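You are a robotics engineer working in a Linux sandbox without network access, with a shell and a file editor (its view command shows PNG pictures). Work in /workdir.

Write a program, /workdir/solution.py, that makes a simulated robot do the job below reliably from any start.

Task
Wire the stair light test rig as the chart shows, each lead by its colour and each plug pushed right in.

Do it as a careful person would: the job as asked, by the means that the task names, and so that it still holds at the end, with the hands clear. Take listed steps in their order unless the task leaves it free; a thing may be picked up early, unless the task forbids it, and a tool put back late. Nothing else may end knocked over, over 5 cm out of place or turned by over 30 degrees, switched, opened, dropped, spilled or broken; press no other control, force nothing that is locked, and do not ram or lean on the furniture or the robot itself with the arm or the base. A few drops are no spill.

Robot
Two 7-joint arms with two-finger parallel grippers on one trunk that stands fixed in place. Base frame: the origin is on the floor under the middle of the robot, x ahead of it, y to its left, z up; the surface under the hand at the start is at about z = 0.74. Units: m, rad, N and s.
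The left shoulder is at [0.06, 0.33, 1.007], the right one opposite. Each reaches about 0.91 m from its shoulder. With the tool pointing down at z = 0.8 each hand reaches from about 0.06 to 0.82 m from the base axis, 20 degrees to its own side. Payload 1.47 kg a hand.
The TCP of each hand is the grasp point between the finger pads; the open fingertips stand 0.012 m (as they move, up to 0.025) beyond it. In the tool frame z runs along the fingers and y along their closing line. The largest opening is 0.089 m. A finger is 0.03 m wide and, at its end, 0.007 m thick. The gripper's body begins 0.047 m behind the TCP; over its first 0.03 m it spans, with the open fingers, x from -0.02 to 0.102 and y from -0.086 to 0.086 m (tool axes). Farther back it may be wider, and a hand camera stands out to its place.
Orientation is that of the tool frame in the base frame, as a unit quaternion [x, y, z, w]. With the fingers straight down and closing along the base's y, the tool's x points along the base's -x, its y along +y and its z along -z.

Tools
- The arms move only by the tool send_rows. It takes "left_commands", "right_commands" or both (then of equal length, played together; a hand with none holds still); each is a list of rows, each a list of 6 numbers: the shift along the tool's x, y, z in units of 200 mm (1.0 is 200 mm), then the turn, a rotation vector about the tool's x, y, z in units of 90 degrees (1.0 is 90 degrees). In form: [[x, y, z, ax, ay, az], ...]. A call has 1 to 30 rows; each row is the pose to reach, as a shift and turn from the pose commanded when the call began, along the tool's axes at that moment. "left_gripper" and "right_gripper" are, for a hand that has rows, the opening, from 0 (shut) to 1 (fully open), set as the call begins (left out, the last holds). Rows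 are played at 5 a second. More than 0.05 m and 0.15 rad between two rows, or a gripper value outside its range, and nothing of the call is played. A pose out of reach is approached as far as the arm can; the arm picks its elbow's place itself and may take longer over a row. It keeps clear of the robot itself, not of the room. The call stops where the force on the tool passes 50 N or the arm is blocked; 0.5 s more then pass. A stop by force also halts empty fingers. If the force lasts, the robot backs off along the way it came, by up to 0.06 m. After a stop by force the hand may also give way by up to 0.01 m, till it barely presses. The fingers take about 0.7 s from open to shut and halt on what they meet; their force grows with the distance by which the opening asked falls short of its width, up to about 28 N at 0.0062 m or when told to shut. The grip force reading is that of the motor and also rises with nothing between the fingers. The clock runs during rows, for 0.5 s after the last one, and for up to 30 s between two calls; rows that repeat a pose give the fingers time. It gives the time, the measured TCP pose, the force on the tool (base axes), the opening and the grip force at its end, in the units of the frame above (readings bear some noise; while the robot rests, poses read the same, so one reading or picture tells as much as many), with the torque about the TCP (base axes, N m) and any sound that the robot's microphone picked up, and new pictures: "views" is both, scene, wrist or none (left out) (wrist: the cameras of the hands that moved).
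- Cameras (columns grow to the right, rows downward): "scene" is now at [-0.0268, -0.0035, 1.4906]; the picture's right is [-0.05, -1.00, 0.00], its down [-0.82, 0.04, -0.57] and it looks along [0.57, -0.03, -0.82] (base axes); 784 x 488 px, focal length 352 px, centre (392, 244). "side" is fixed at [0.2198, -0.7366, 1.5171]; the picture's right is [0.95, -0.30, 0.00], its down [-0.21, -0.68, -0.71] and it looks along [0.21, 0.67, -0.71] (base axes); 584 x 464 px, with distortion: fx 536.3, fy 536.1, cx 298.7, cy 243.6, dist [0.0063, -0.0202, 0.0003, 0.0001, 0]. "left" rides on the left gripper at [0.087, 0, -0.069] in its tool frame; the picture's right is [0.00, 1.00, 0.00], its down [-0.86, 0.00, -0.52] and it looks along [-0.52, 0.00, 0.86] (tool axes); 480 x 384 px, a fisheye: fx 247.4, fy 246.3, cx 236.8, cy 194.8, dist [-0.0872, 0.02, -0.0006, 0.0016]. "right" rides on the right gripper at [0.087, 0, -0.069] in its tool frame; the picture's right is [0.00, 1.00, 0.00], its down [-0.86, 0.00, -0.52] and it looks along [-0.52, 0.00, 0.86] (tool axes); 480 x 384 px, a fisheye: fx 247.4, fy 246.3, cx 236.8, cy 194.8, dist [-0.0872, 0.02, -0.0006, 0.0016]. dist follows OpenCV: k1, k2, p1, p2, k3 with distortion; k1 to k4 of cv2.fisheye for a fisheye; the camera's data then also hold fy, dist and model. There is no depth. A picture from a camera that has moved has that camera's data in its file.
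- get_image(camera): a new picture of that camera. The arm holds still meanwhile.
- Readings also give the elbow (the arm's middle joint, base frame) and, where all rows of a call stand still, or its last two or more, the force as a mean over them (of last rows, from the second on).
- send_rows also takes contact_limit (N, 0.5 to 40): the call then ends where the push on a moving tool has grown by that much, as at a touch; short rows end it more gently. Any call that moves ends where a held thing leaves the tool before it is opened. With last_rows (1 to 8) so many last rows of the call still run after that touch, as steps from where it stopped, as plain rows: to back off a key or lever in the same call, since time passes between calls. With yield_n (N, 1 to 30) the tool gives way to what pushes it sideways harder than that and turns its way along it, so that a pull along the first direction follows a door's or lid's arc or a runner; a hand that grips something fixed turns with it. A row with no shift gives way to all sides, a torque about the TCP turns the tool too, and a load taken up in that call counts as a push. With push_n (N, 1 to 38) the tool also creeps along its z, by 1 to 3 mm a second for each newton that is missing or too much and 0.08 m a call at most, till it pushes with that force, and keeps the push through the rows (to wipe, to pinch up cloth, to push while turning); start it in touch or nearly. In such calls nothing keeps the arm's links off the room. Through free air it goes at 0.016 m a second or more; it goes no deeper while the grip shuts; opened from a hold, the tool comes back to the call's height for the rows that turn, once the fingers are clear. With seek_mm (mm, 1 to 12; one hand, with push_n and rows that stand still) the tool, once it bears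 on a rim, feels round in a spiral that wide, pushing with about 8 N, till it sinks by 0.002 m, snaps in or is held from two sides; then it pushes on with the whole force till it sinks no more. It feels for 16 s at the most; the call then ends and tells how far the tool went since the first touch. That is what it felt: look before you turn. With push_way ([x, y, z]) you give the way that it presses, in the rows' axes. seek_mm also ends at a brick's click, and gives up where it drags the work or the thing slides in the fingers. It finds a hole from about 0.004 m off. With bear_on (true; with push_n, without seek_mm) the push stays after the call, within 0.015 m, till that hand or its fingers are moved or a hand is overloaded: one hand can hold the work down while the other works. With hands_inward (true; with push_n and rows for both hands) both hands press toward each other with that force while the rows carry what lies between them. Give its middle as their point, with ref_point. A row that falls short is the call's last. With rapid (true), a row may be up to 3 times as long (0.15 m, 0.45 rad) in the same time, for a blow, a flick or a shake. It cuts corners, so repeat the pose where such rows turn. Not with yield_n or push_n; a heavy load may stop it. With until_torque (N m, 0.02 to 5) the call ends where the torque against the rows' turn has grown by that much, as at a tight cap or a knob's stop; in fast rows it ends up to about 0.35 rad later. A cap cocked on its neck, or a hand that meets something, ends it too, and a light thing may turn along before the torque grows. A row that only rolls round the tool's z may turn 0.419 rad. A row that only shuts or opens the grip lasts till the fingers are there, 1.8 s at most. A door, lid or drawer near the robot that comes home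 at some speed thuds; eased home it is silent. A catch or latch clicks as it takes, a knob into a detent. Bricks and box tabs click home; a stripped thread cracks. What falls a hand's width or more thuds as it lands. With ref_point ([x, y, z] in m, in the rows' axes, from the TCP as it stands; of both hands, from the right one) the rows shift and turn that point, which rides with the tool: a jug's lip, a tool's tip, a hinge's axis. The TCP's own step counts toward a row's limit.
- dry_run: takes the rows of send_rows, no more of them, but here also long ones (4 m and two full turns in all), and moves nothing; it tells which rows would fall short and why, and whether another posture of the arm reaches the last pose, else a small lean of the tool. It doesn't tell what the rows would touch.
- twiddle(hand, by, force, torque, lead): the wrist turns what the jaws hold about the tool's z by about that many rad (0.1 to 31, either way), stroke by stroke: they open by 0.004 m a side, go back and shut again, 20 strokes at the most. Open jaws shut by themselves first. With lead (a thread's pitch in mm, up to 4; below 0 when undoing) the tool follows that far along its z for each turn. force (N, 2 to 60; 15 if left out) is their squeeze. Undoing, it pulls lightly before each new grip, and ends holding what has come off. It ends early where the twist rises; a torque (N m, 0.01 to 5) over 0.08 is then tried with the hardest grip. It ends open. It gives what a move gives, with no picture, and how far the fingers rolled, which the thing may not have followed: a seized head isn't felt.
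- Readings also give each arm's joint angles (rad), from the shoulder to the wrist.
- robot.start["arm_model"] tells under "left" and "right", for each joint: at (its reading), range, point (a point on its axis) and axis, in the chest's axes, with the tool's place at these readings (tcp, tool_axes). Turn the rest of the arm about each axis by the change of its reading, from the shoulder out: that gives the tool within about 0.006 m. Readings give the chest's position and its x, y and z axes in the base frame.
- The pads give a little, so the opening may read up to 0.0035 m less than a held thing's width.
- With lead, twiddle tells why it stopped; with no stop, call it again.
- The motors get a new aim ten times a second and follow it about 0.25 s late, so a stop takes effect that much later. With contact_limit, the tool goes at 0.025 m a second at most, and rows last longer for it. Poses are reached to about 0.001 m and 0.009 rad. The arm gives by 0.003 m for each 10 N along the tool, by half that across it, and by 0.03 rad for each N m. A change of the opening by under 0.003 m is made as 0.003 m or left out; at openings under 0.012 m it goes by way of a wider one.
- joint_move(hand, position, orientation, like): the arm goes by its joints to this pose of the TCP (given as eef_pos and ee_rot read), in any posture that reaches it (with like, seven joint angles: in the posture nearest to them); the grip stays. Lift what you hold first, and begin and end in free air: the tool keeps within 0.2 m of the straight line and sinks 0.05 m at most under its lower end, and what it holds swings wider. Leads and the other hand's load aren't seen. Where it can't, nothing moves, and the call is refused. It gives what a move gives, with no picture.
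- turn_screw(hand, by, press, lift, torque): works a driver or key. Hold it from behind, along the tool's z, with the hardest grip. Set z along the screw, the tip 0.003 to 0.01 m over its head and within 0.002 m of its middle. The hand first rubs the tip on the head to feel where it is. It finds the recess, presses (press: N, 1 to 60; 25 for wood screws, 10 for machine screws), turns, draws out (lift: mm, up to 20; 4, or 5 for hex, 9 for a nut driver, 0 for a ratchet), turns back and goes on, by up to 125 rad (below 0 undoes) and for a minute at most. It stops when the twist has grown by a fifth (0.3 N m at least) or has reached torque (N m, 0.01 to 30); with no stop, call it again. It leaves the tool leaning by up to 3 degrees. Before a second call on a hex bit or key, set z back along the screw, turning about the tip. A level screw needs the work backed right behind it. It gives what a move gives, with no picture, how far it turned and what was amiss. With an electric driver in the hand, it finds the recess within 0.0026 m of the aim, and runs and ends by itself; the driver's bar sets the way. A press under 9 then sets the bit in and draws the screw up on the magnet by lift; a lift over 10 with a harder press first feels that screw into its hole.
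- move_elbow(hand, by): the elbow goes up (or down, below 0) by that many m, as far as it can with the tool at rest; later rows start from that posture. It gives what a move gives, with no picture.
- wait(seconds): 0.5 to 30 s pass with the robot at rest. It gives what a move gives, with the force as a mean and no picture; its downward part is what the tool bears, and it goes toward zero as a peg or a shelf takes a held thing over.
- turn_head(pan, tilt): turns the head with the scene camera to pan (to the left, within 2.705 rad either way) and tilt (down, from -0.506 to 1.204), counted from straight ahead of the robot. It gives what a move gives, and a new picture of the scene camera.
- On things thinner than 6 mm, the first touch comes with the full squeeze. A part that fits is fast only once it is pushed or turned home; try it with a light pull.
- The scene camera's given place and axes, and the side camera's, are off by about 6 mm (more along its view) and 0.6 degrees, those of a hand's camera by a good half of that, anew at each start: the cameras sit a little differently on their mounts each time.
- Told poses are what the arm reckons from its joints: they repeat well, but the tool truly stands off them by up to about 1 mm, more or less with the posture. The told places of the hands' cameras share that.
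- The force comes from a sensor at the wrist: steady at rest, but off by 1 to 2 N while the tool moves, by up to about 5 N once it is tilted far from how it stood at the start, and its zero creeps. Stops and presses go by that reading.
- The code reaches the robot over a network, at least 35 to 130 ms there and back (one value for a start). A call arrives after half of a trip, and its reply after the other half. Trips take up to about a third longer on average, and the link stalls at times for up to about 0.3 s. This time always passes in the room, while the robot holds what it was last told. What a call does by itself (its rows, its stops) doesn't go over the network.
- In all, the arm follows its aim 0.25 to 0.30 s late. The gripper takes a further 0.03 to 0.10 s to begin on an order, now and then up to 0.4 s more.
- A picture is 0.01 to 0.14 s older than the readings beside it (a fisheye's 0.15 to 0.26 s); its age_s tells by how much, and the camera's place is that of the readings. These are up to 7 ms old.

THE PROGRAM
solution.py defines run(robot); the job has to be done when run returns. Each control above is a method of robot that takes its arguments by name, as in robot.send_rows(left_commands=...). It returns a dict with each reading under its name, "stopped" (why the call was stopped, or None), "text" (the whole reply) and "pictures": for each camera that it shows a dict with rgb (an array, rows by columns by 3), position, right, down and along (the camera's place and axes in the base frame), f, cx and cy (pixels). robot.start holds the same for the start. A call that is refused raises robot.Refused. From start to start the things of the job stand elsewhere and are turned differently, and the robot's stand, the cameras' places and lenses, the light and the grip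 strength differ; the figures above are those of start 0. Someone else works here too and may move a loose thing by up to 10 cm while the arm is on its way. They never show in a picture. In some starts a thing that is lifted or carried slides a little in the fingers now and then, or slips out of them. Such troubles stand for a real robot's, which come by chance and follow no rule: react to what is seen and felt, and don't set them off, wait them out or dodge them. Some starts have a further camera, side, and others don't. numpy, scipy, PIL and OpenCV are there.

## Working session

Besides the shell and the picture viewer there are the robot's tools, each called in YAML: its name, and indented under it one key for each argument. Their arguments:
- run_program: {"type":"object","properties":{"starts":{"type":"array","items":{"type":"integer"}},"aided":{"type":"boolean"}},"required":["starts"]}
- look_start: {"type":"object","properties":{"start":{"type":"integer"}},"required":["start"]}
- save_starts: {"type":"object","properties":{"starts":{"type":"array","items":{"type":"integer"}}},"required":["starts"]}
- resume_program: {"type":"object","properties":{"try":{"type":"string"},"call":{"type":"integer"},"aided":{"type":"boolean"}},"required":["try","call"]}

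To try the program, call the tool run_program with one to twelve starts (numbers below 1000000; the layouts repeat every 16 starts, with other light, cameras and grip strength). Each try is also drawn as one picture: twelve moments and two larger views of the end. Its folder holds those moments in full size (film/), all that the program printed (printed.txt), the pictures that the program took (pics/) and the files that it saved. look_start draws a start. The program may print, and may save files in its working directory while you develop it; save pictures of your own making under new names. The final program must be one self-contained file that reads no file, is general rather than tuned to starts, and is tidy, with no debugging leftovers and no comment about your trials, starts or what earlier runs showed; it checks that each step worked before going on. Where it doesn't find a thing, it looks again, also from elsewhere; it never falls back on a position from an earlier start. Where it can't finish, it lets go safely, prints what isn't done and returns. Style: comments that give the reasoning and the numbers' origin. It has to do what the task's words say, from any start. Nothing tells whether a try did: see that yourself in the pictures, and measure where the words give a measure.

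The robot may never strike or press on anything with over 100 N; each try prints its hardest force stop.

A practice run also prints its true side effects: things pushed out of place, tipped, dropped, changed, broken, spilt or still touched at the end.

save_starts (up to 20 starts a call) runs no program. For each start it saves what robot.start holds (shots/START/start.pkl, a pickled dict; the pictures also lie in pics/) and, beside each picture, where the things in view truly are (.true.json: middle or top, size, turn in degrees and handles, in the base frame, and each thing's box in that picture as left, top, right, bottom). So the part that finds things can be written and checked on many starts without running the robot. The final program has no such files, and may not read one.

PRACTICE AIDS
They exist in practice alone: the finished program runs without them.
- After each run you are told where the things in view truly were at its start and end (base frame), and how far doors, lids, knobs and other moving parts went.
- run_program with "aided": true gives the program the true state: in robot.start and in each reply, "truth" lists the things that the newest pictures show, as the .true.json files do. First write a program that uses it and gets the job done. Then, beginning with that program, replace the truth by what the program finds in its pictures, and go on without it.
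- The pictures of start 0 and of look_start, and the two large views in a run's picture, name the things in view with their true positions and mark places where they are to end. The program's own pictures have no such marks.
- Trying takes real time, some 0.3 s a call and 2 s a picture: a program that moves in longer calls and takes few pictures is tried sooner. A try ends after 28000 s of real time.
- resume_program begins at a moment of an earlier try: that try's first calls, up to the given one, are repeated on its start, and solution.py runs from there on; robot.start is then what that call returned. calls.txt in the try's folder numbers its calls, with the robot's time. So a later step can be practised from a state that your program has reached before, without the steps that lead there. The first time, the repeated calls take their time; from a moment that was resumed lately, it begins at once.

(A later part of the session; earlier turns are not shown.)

View /workdir/v/end0.png

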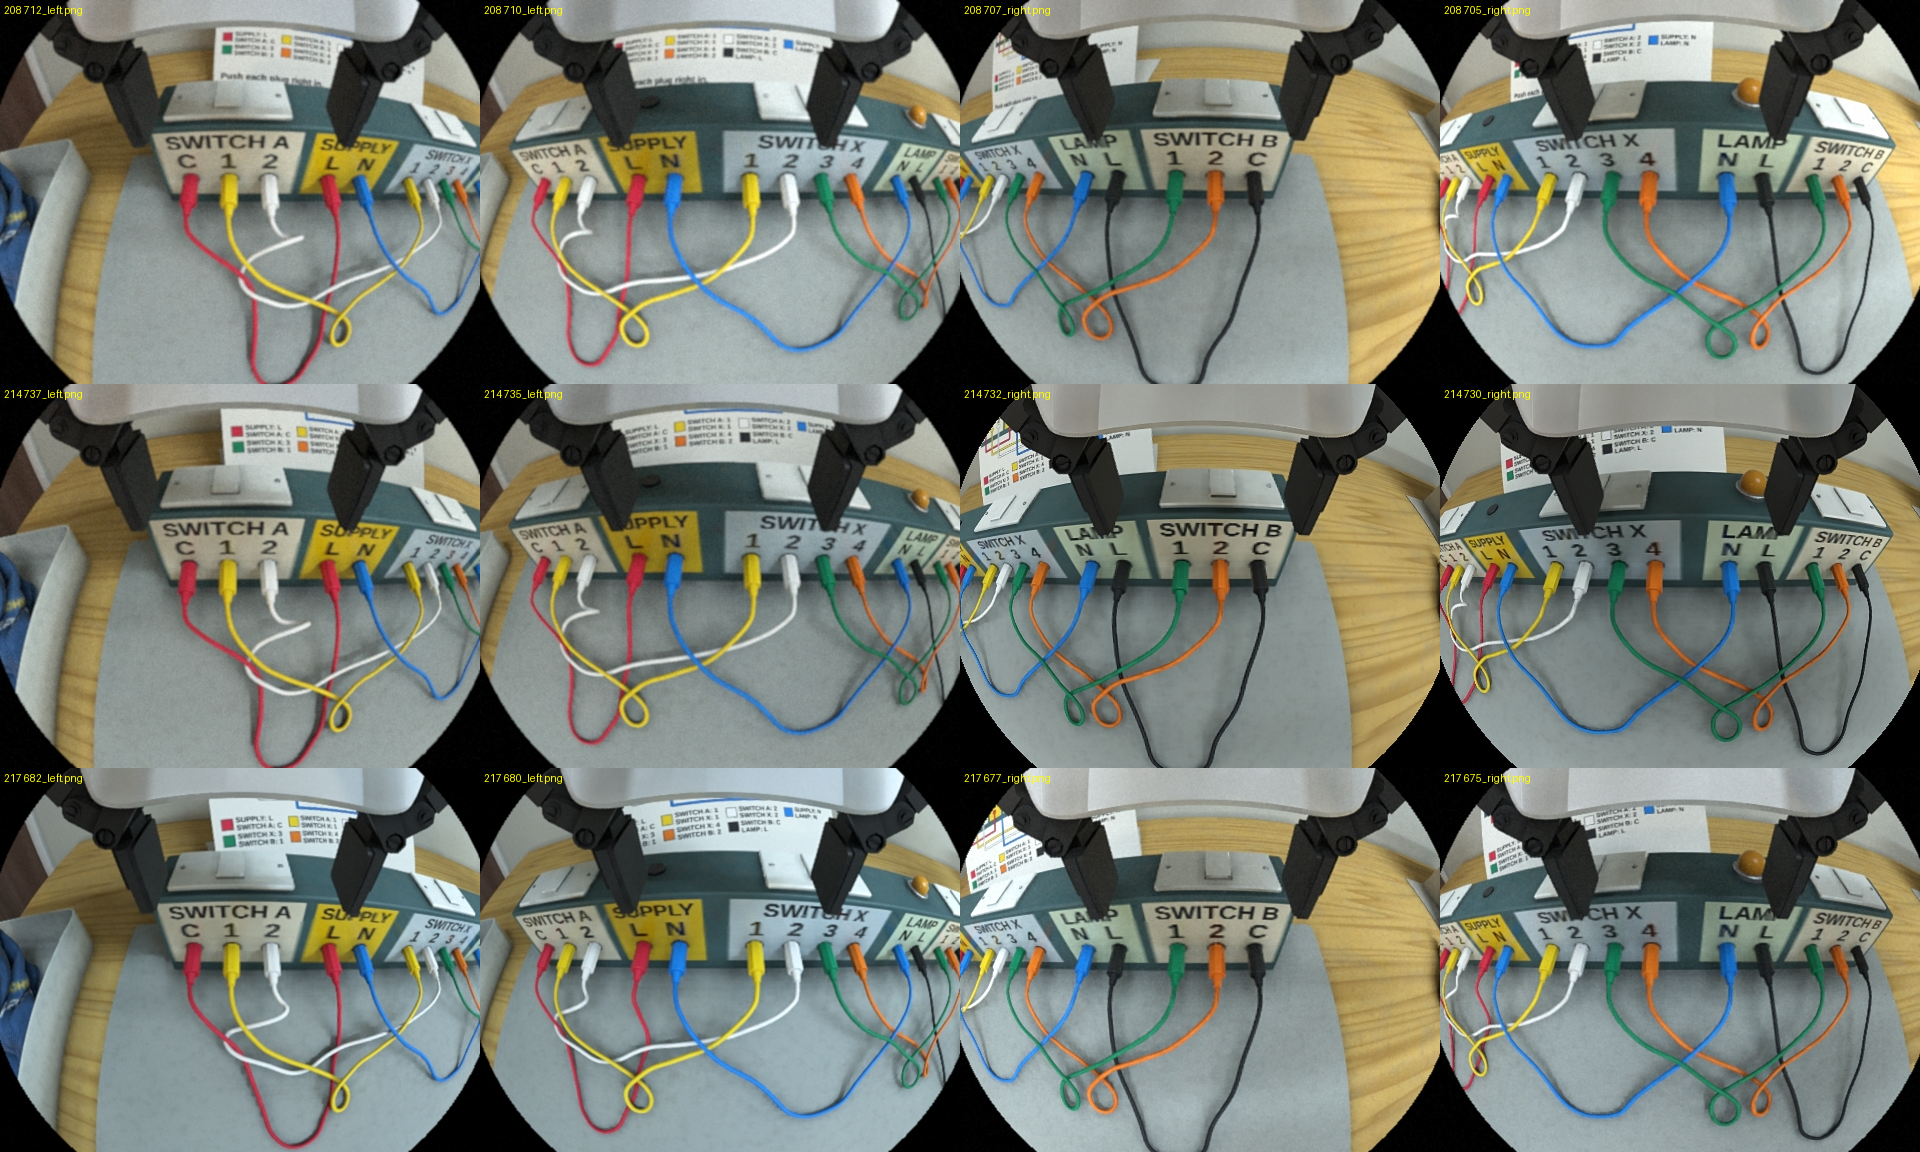

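View /workdir/v/end1.png

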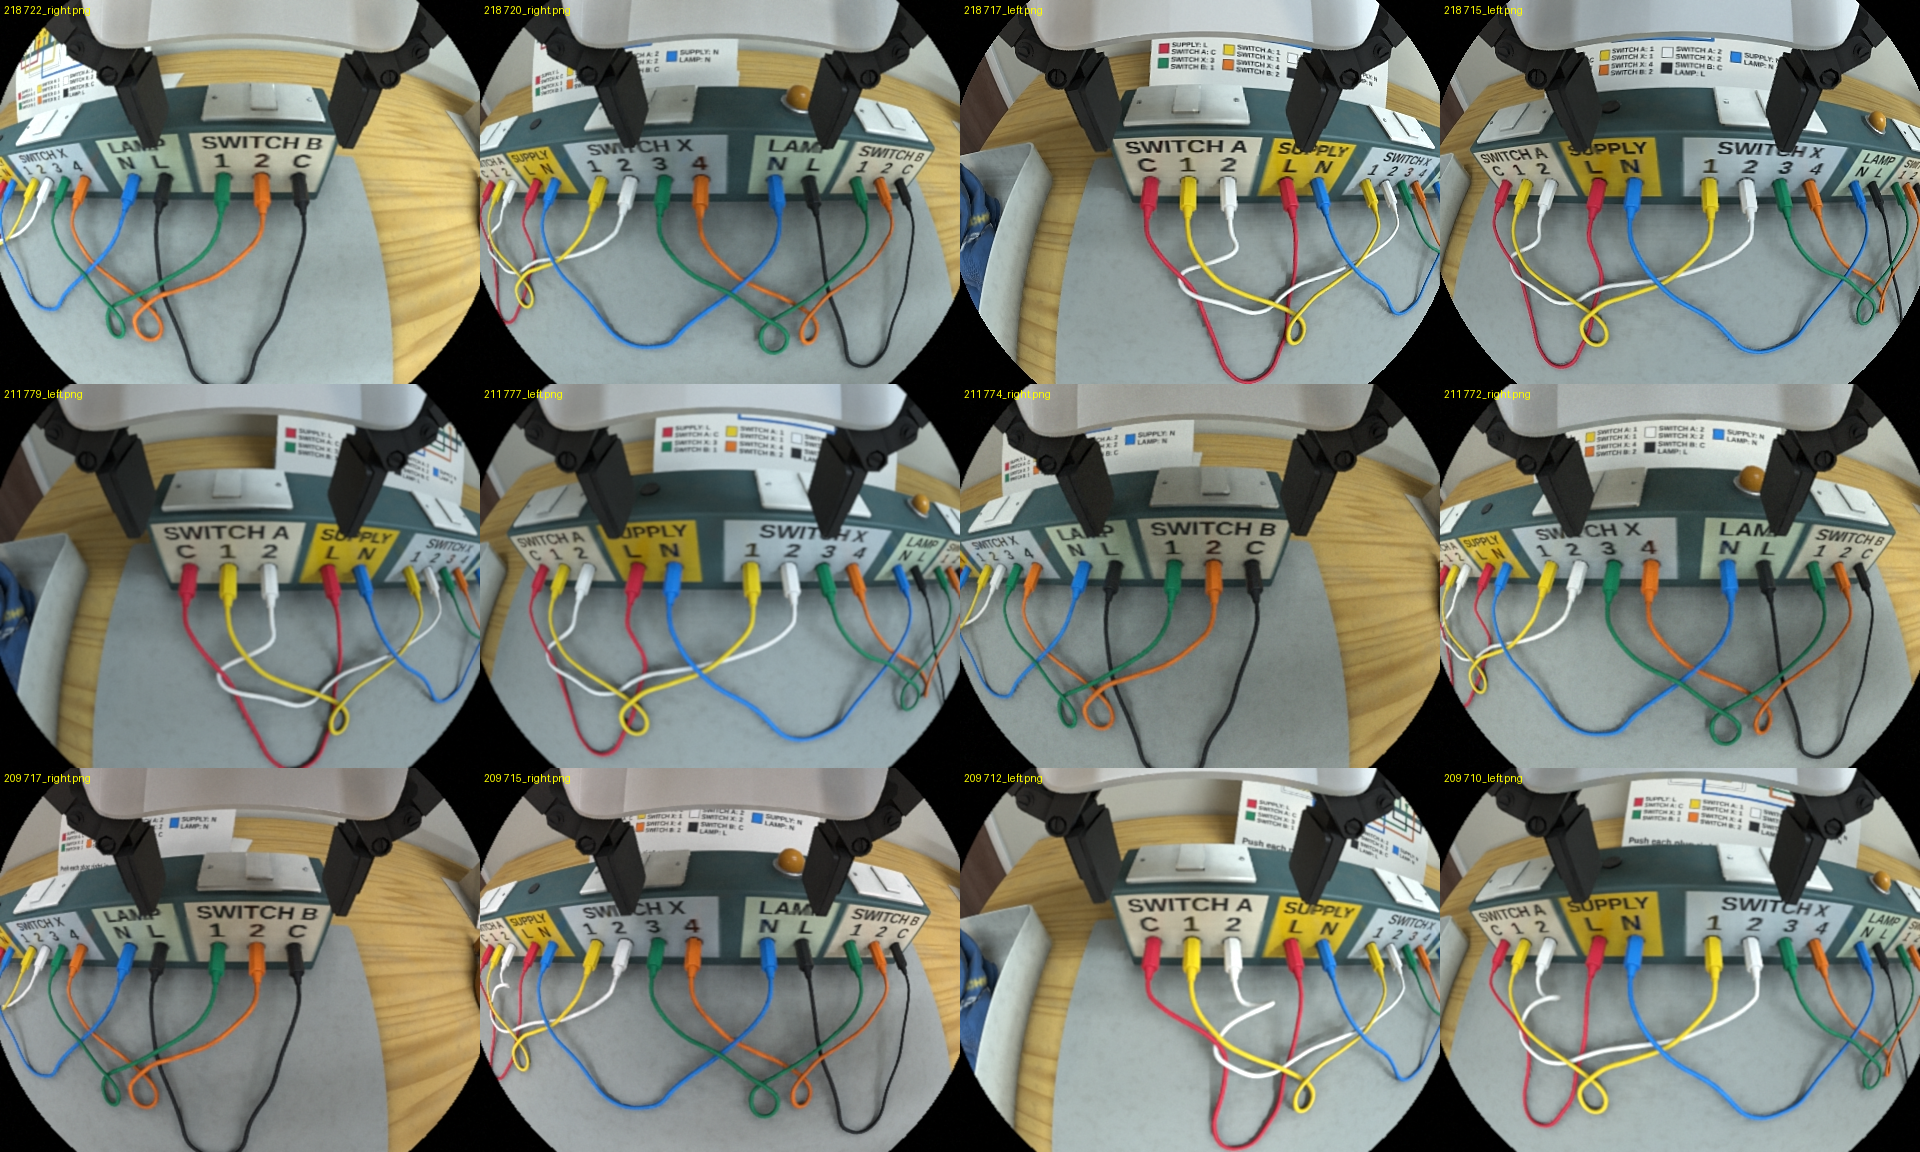

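View /workdir/v/end2.png

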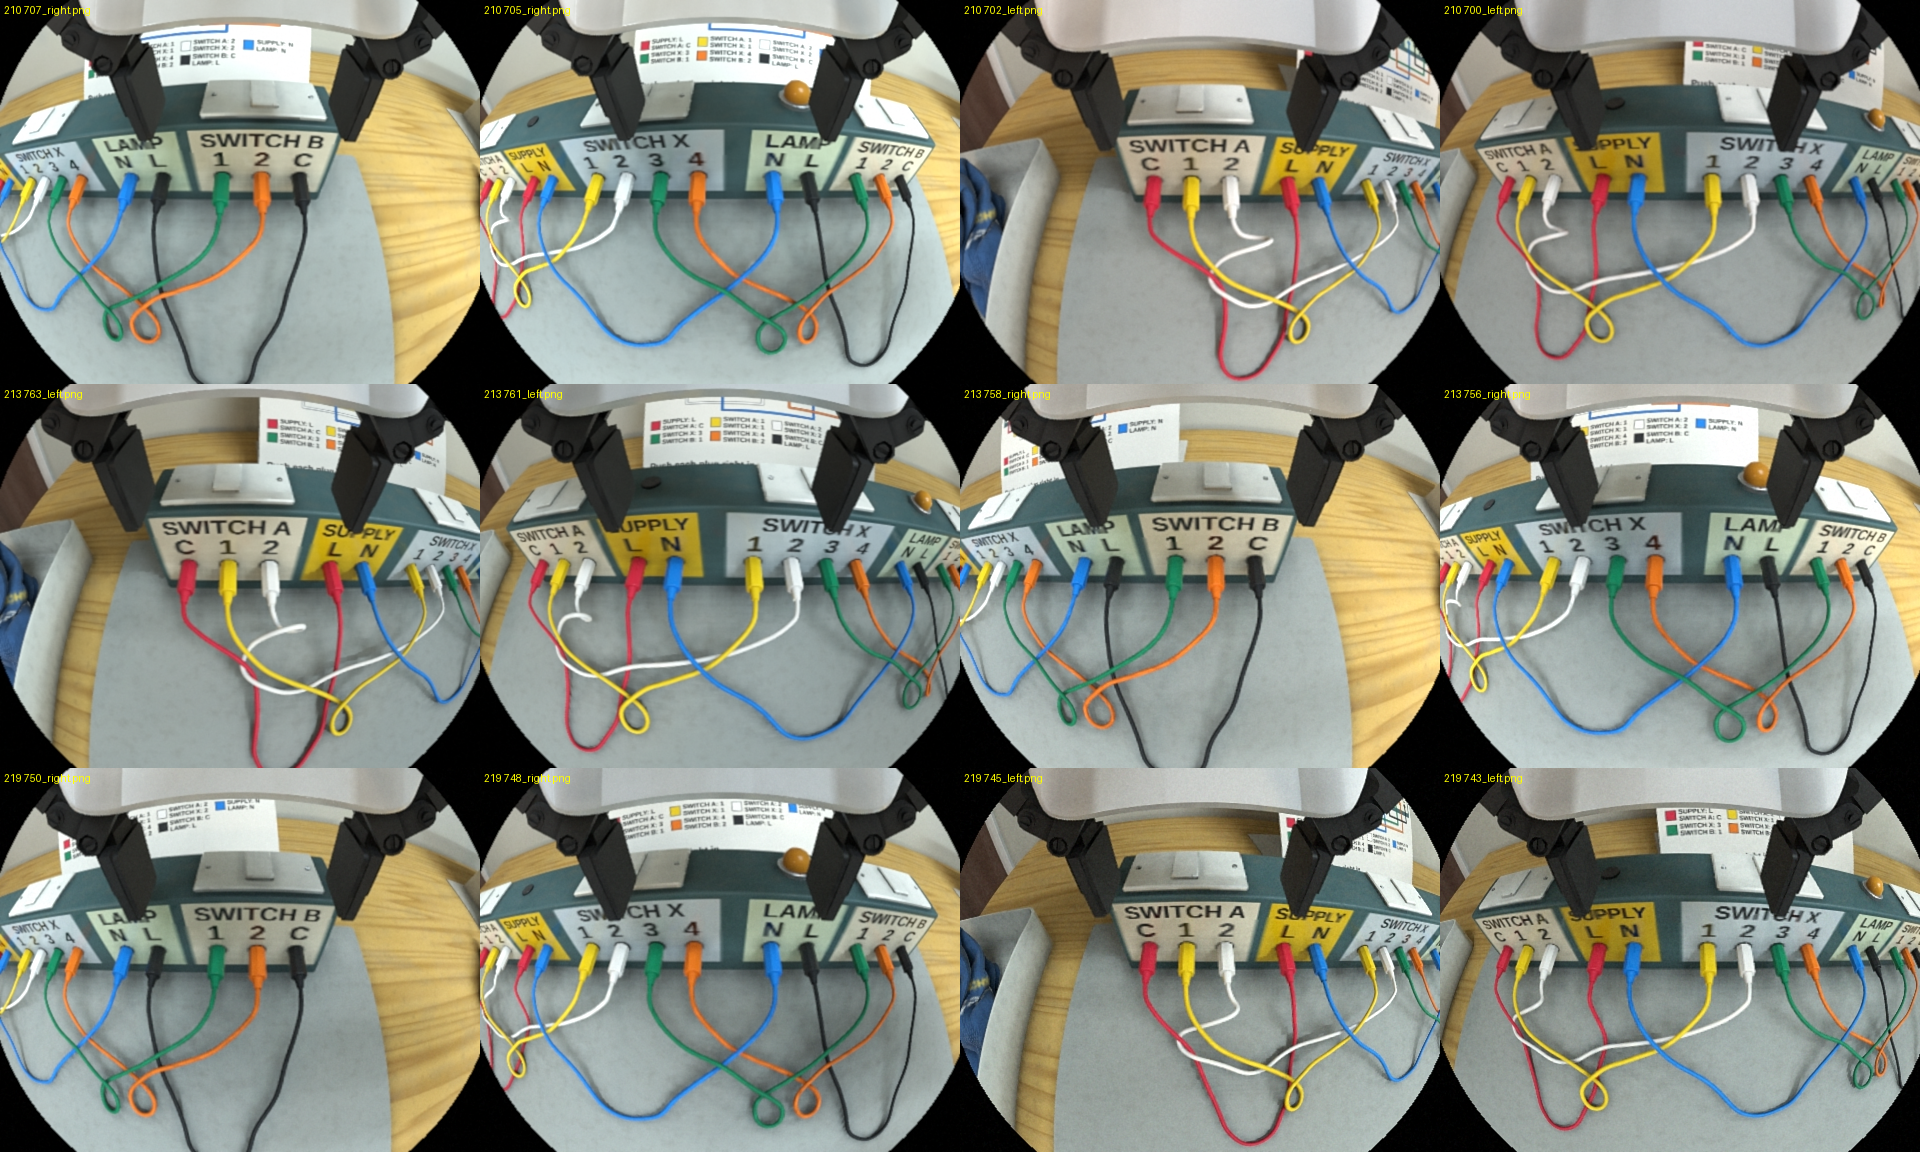

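View /workdir/v/end3.png

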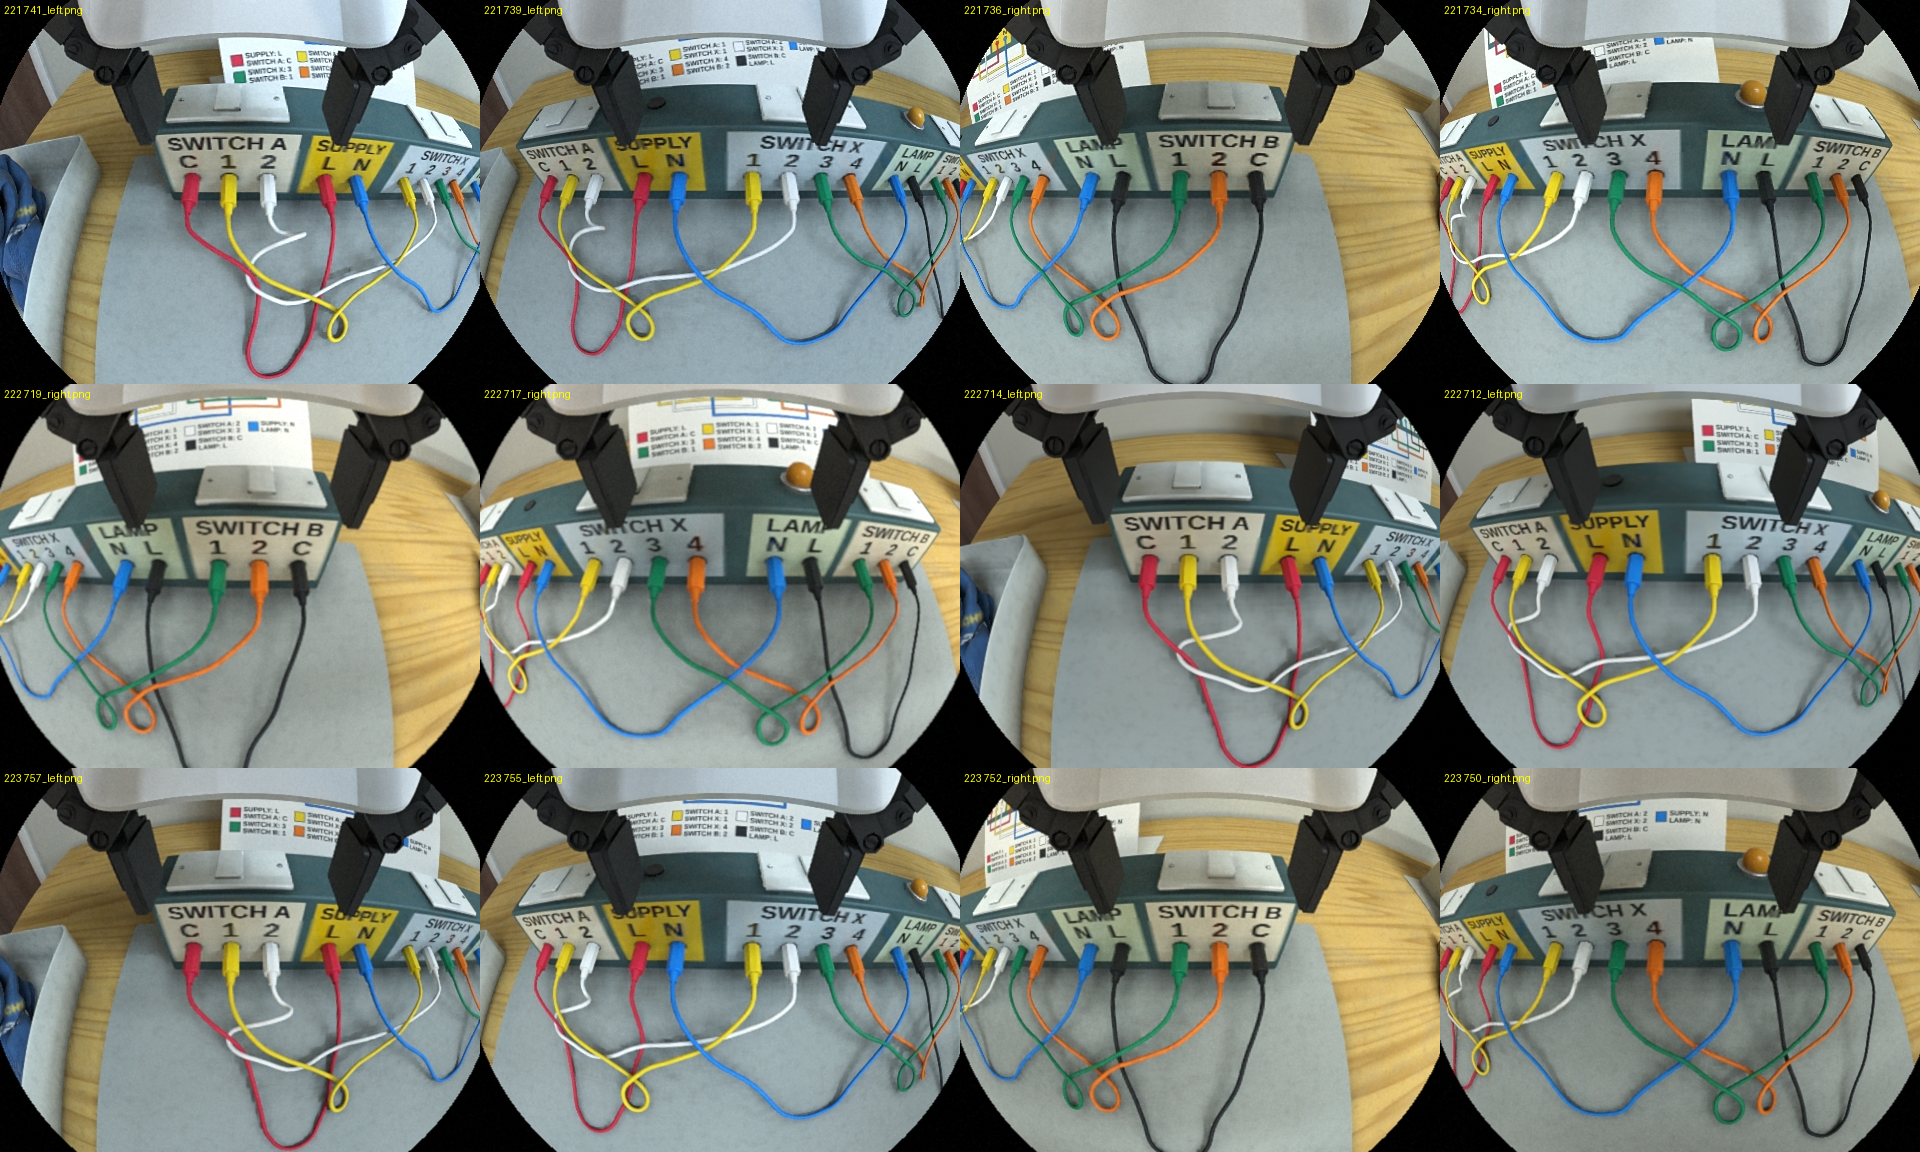

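```bash
cd /workdir; cmp solution.py runs/024_start208/solution.py && echo identical; sed -n 1,110p solution.py; grep -n 'open(\|imread\|imwrite\|pickle\|truth\|np.load\|np.save' solution.py
```

```text
identical
"""Wire the stair light test rig as its chart shows.

The head camera finds the rig. Each hand camera is then calibrated on the rig's
sockets, and one of them reads the chart. The plugs are taken from the mat one
by one and put into their sockets. The rig is too light to take a firm push, so
the other hand bears down on it while a plug is pushed till it is heard to snap
home. After any trouble, and at the end, everything is looked over again.

Unless noted otherwise, places are in metres in the rig's frame: the origin is
on the mat under the middle of the rig's face, x goes into the face, y to the
left and z up.
"""
import collections
import contextlib
import functools
import itertools
from dataclasses import dataclass

import cv2
import numpy as np
from scipy.ndimage import gaussian_filter, maximum_filter
from scipy.optimize import least_squares, linear_sum_assignment
from scipy.sparse import coo_matrix
from scipy.sparse.csgraph import dijkstra
from scipy.spatial import KDTree
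from scipy.spatial.transform import Rotation

AHEAD, LEFT, UP = np.eye(3)

# The rig's face, measured in calibrated hand-camera pictures: 14 sockets from
# left to right, 36 mm apart within a panel.
SOCKET_Y = np.array([290, 254, 218, 160, 124, 54, 18,
                     -18, -54, -124, -160, -218, -254, -290]) / 1000
SOCKET_Z = 0.042
SOCKET_RADIUS = 0.008
SOCKETS = np.outer(SOCKET_Y, LEFT) + SOCKET_Z * UP
LABEL_RISE = 0.0225  # from a socket up to the middle of its letter
RIG_HALF_WIDTH, RIG_HEIGHT = 0.318, 0.104
RIG_RGB = (65, 95, 100)
# First socket, last socket and colour of each panel; the second is SUPPLY.
PANELS = ((0, 2, (215, 205, 180)), (3, 4, (215, 180, 40)), (5, 8, (175, 190, 205)),
          (9, 10, (190, 210, 175)), (11, 13, (215, 205, 180)))
PANEL_MARGIN, PANEL_BOTTOM, PANEL_TOP = 0.025, 0.016, 0.100
SUPPLY_MIDDLE = np.array([0.0, 0.142, 0.055])
# Bare places on the rig's top, between its switches, its lamp and its fuse.
BARE_Y = (0.180, 0.089, -0.089, -0.182)
PATCH_STEP = 0.0005  # the face is resampled a little finer than a hand's camera sees it
# The bench is given as about 0.74 m high and the mat lies on it. This only
# starts the search: the calibration measures the height.
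MAT_HEIGHT_GUESS = 0.748

# A plug, from the middle of its eight-sided body: the pin ahead, a cone and the cable behind.
BODY_HALF, PIN_LENGTH, CONE_END = 0.016, 0.016, -0.026
BODY_RADIUS, CABLE_RADIUS = 0.007, 0.002
LOOP_HEIGHT = 0.037  # a wired lead is stiff enough to stand out nearly level

# What the colours' names mean, as shares of white.
COLOURS = {"red": (0.85, 0.22, 0.30), "orange": (0.92, 0.48, 0.18),
           "yellow": (0.90, 0.78, 0.22), "green": (0.15, 0.55, 0.35),
           "blue": (0.17, 0.50, 0.88), "white": (0.92, 0.92, 0.92),
           "black": (0.18, 0.18, 0.18)}


class Trouble(Exception):
    """A step did not work; the message says what was seen."""


class Snagged(Exception):
    """A hand can't leave without pulling the rig along."""


# ---------------------------------------------------------------- geometry

def unit(v):
    return v / np.linalg.norm(v, axis=-1, keepdims=True)


def distance(a, b):
    return np.linalg.norm(a - b, axis=-1)


def turn(axis, angle):
    """Rotation matrices about a base axis ('x', 'y' or 'z'), one per angle."""
    return Rotation.from_rotvec(np.multiply.outer(angle, np.eye(3)["xyz".index(axis)])).as_matrix()


def ramp(value, zero, one):
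    """0 at `zero`, 1 at `one`, level beyond them."""
    return np.clip((value - zero) / (one - zero), 0, 1)


@dataclass
class Pose:
    """A frame: its origin and its axes (as columns)."""
    at: np.ndarray
    axes: np.ndarray

    def __matmul__(self, other):
        return Pose(self.outward(other.at), self.axes @ other.axes)

    def inverse(self):
        return Pose(-self.at @ self.axes, self.axes.T)

    def outward(self, points):
        return points @ self.axes.T + self.at

    def inward(self, points):
        return (points - self.at) @ self.axes

    def moved(self, shift):
```

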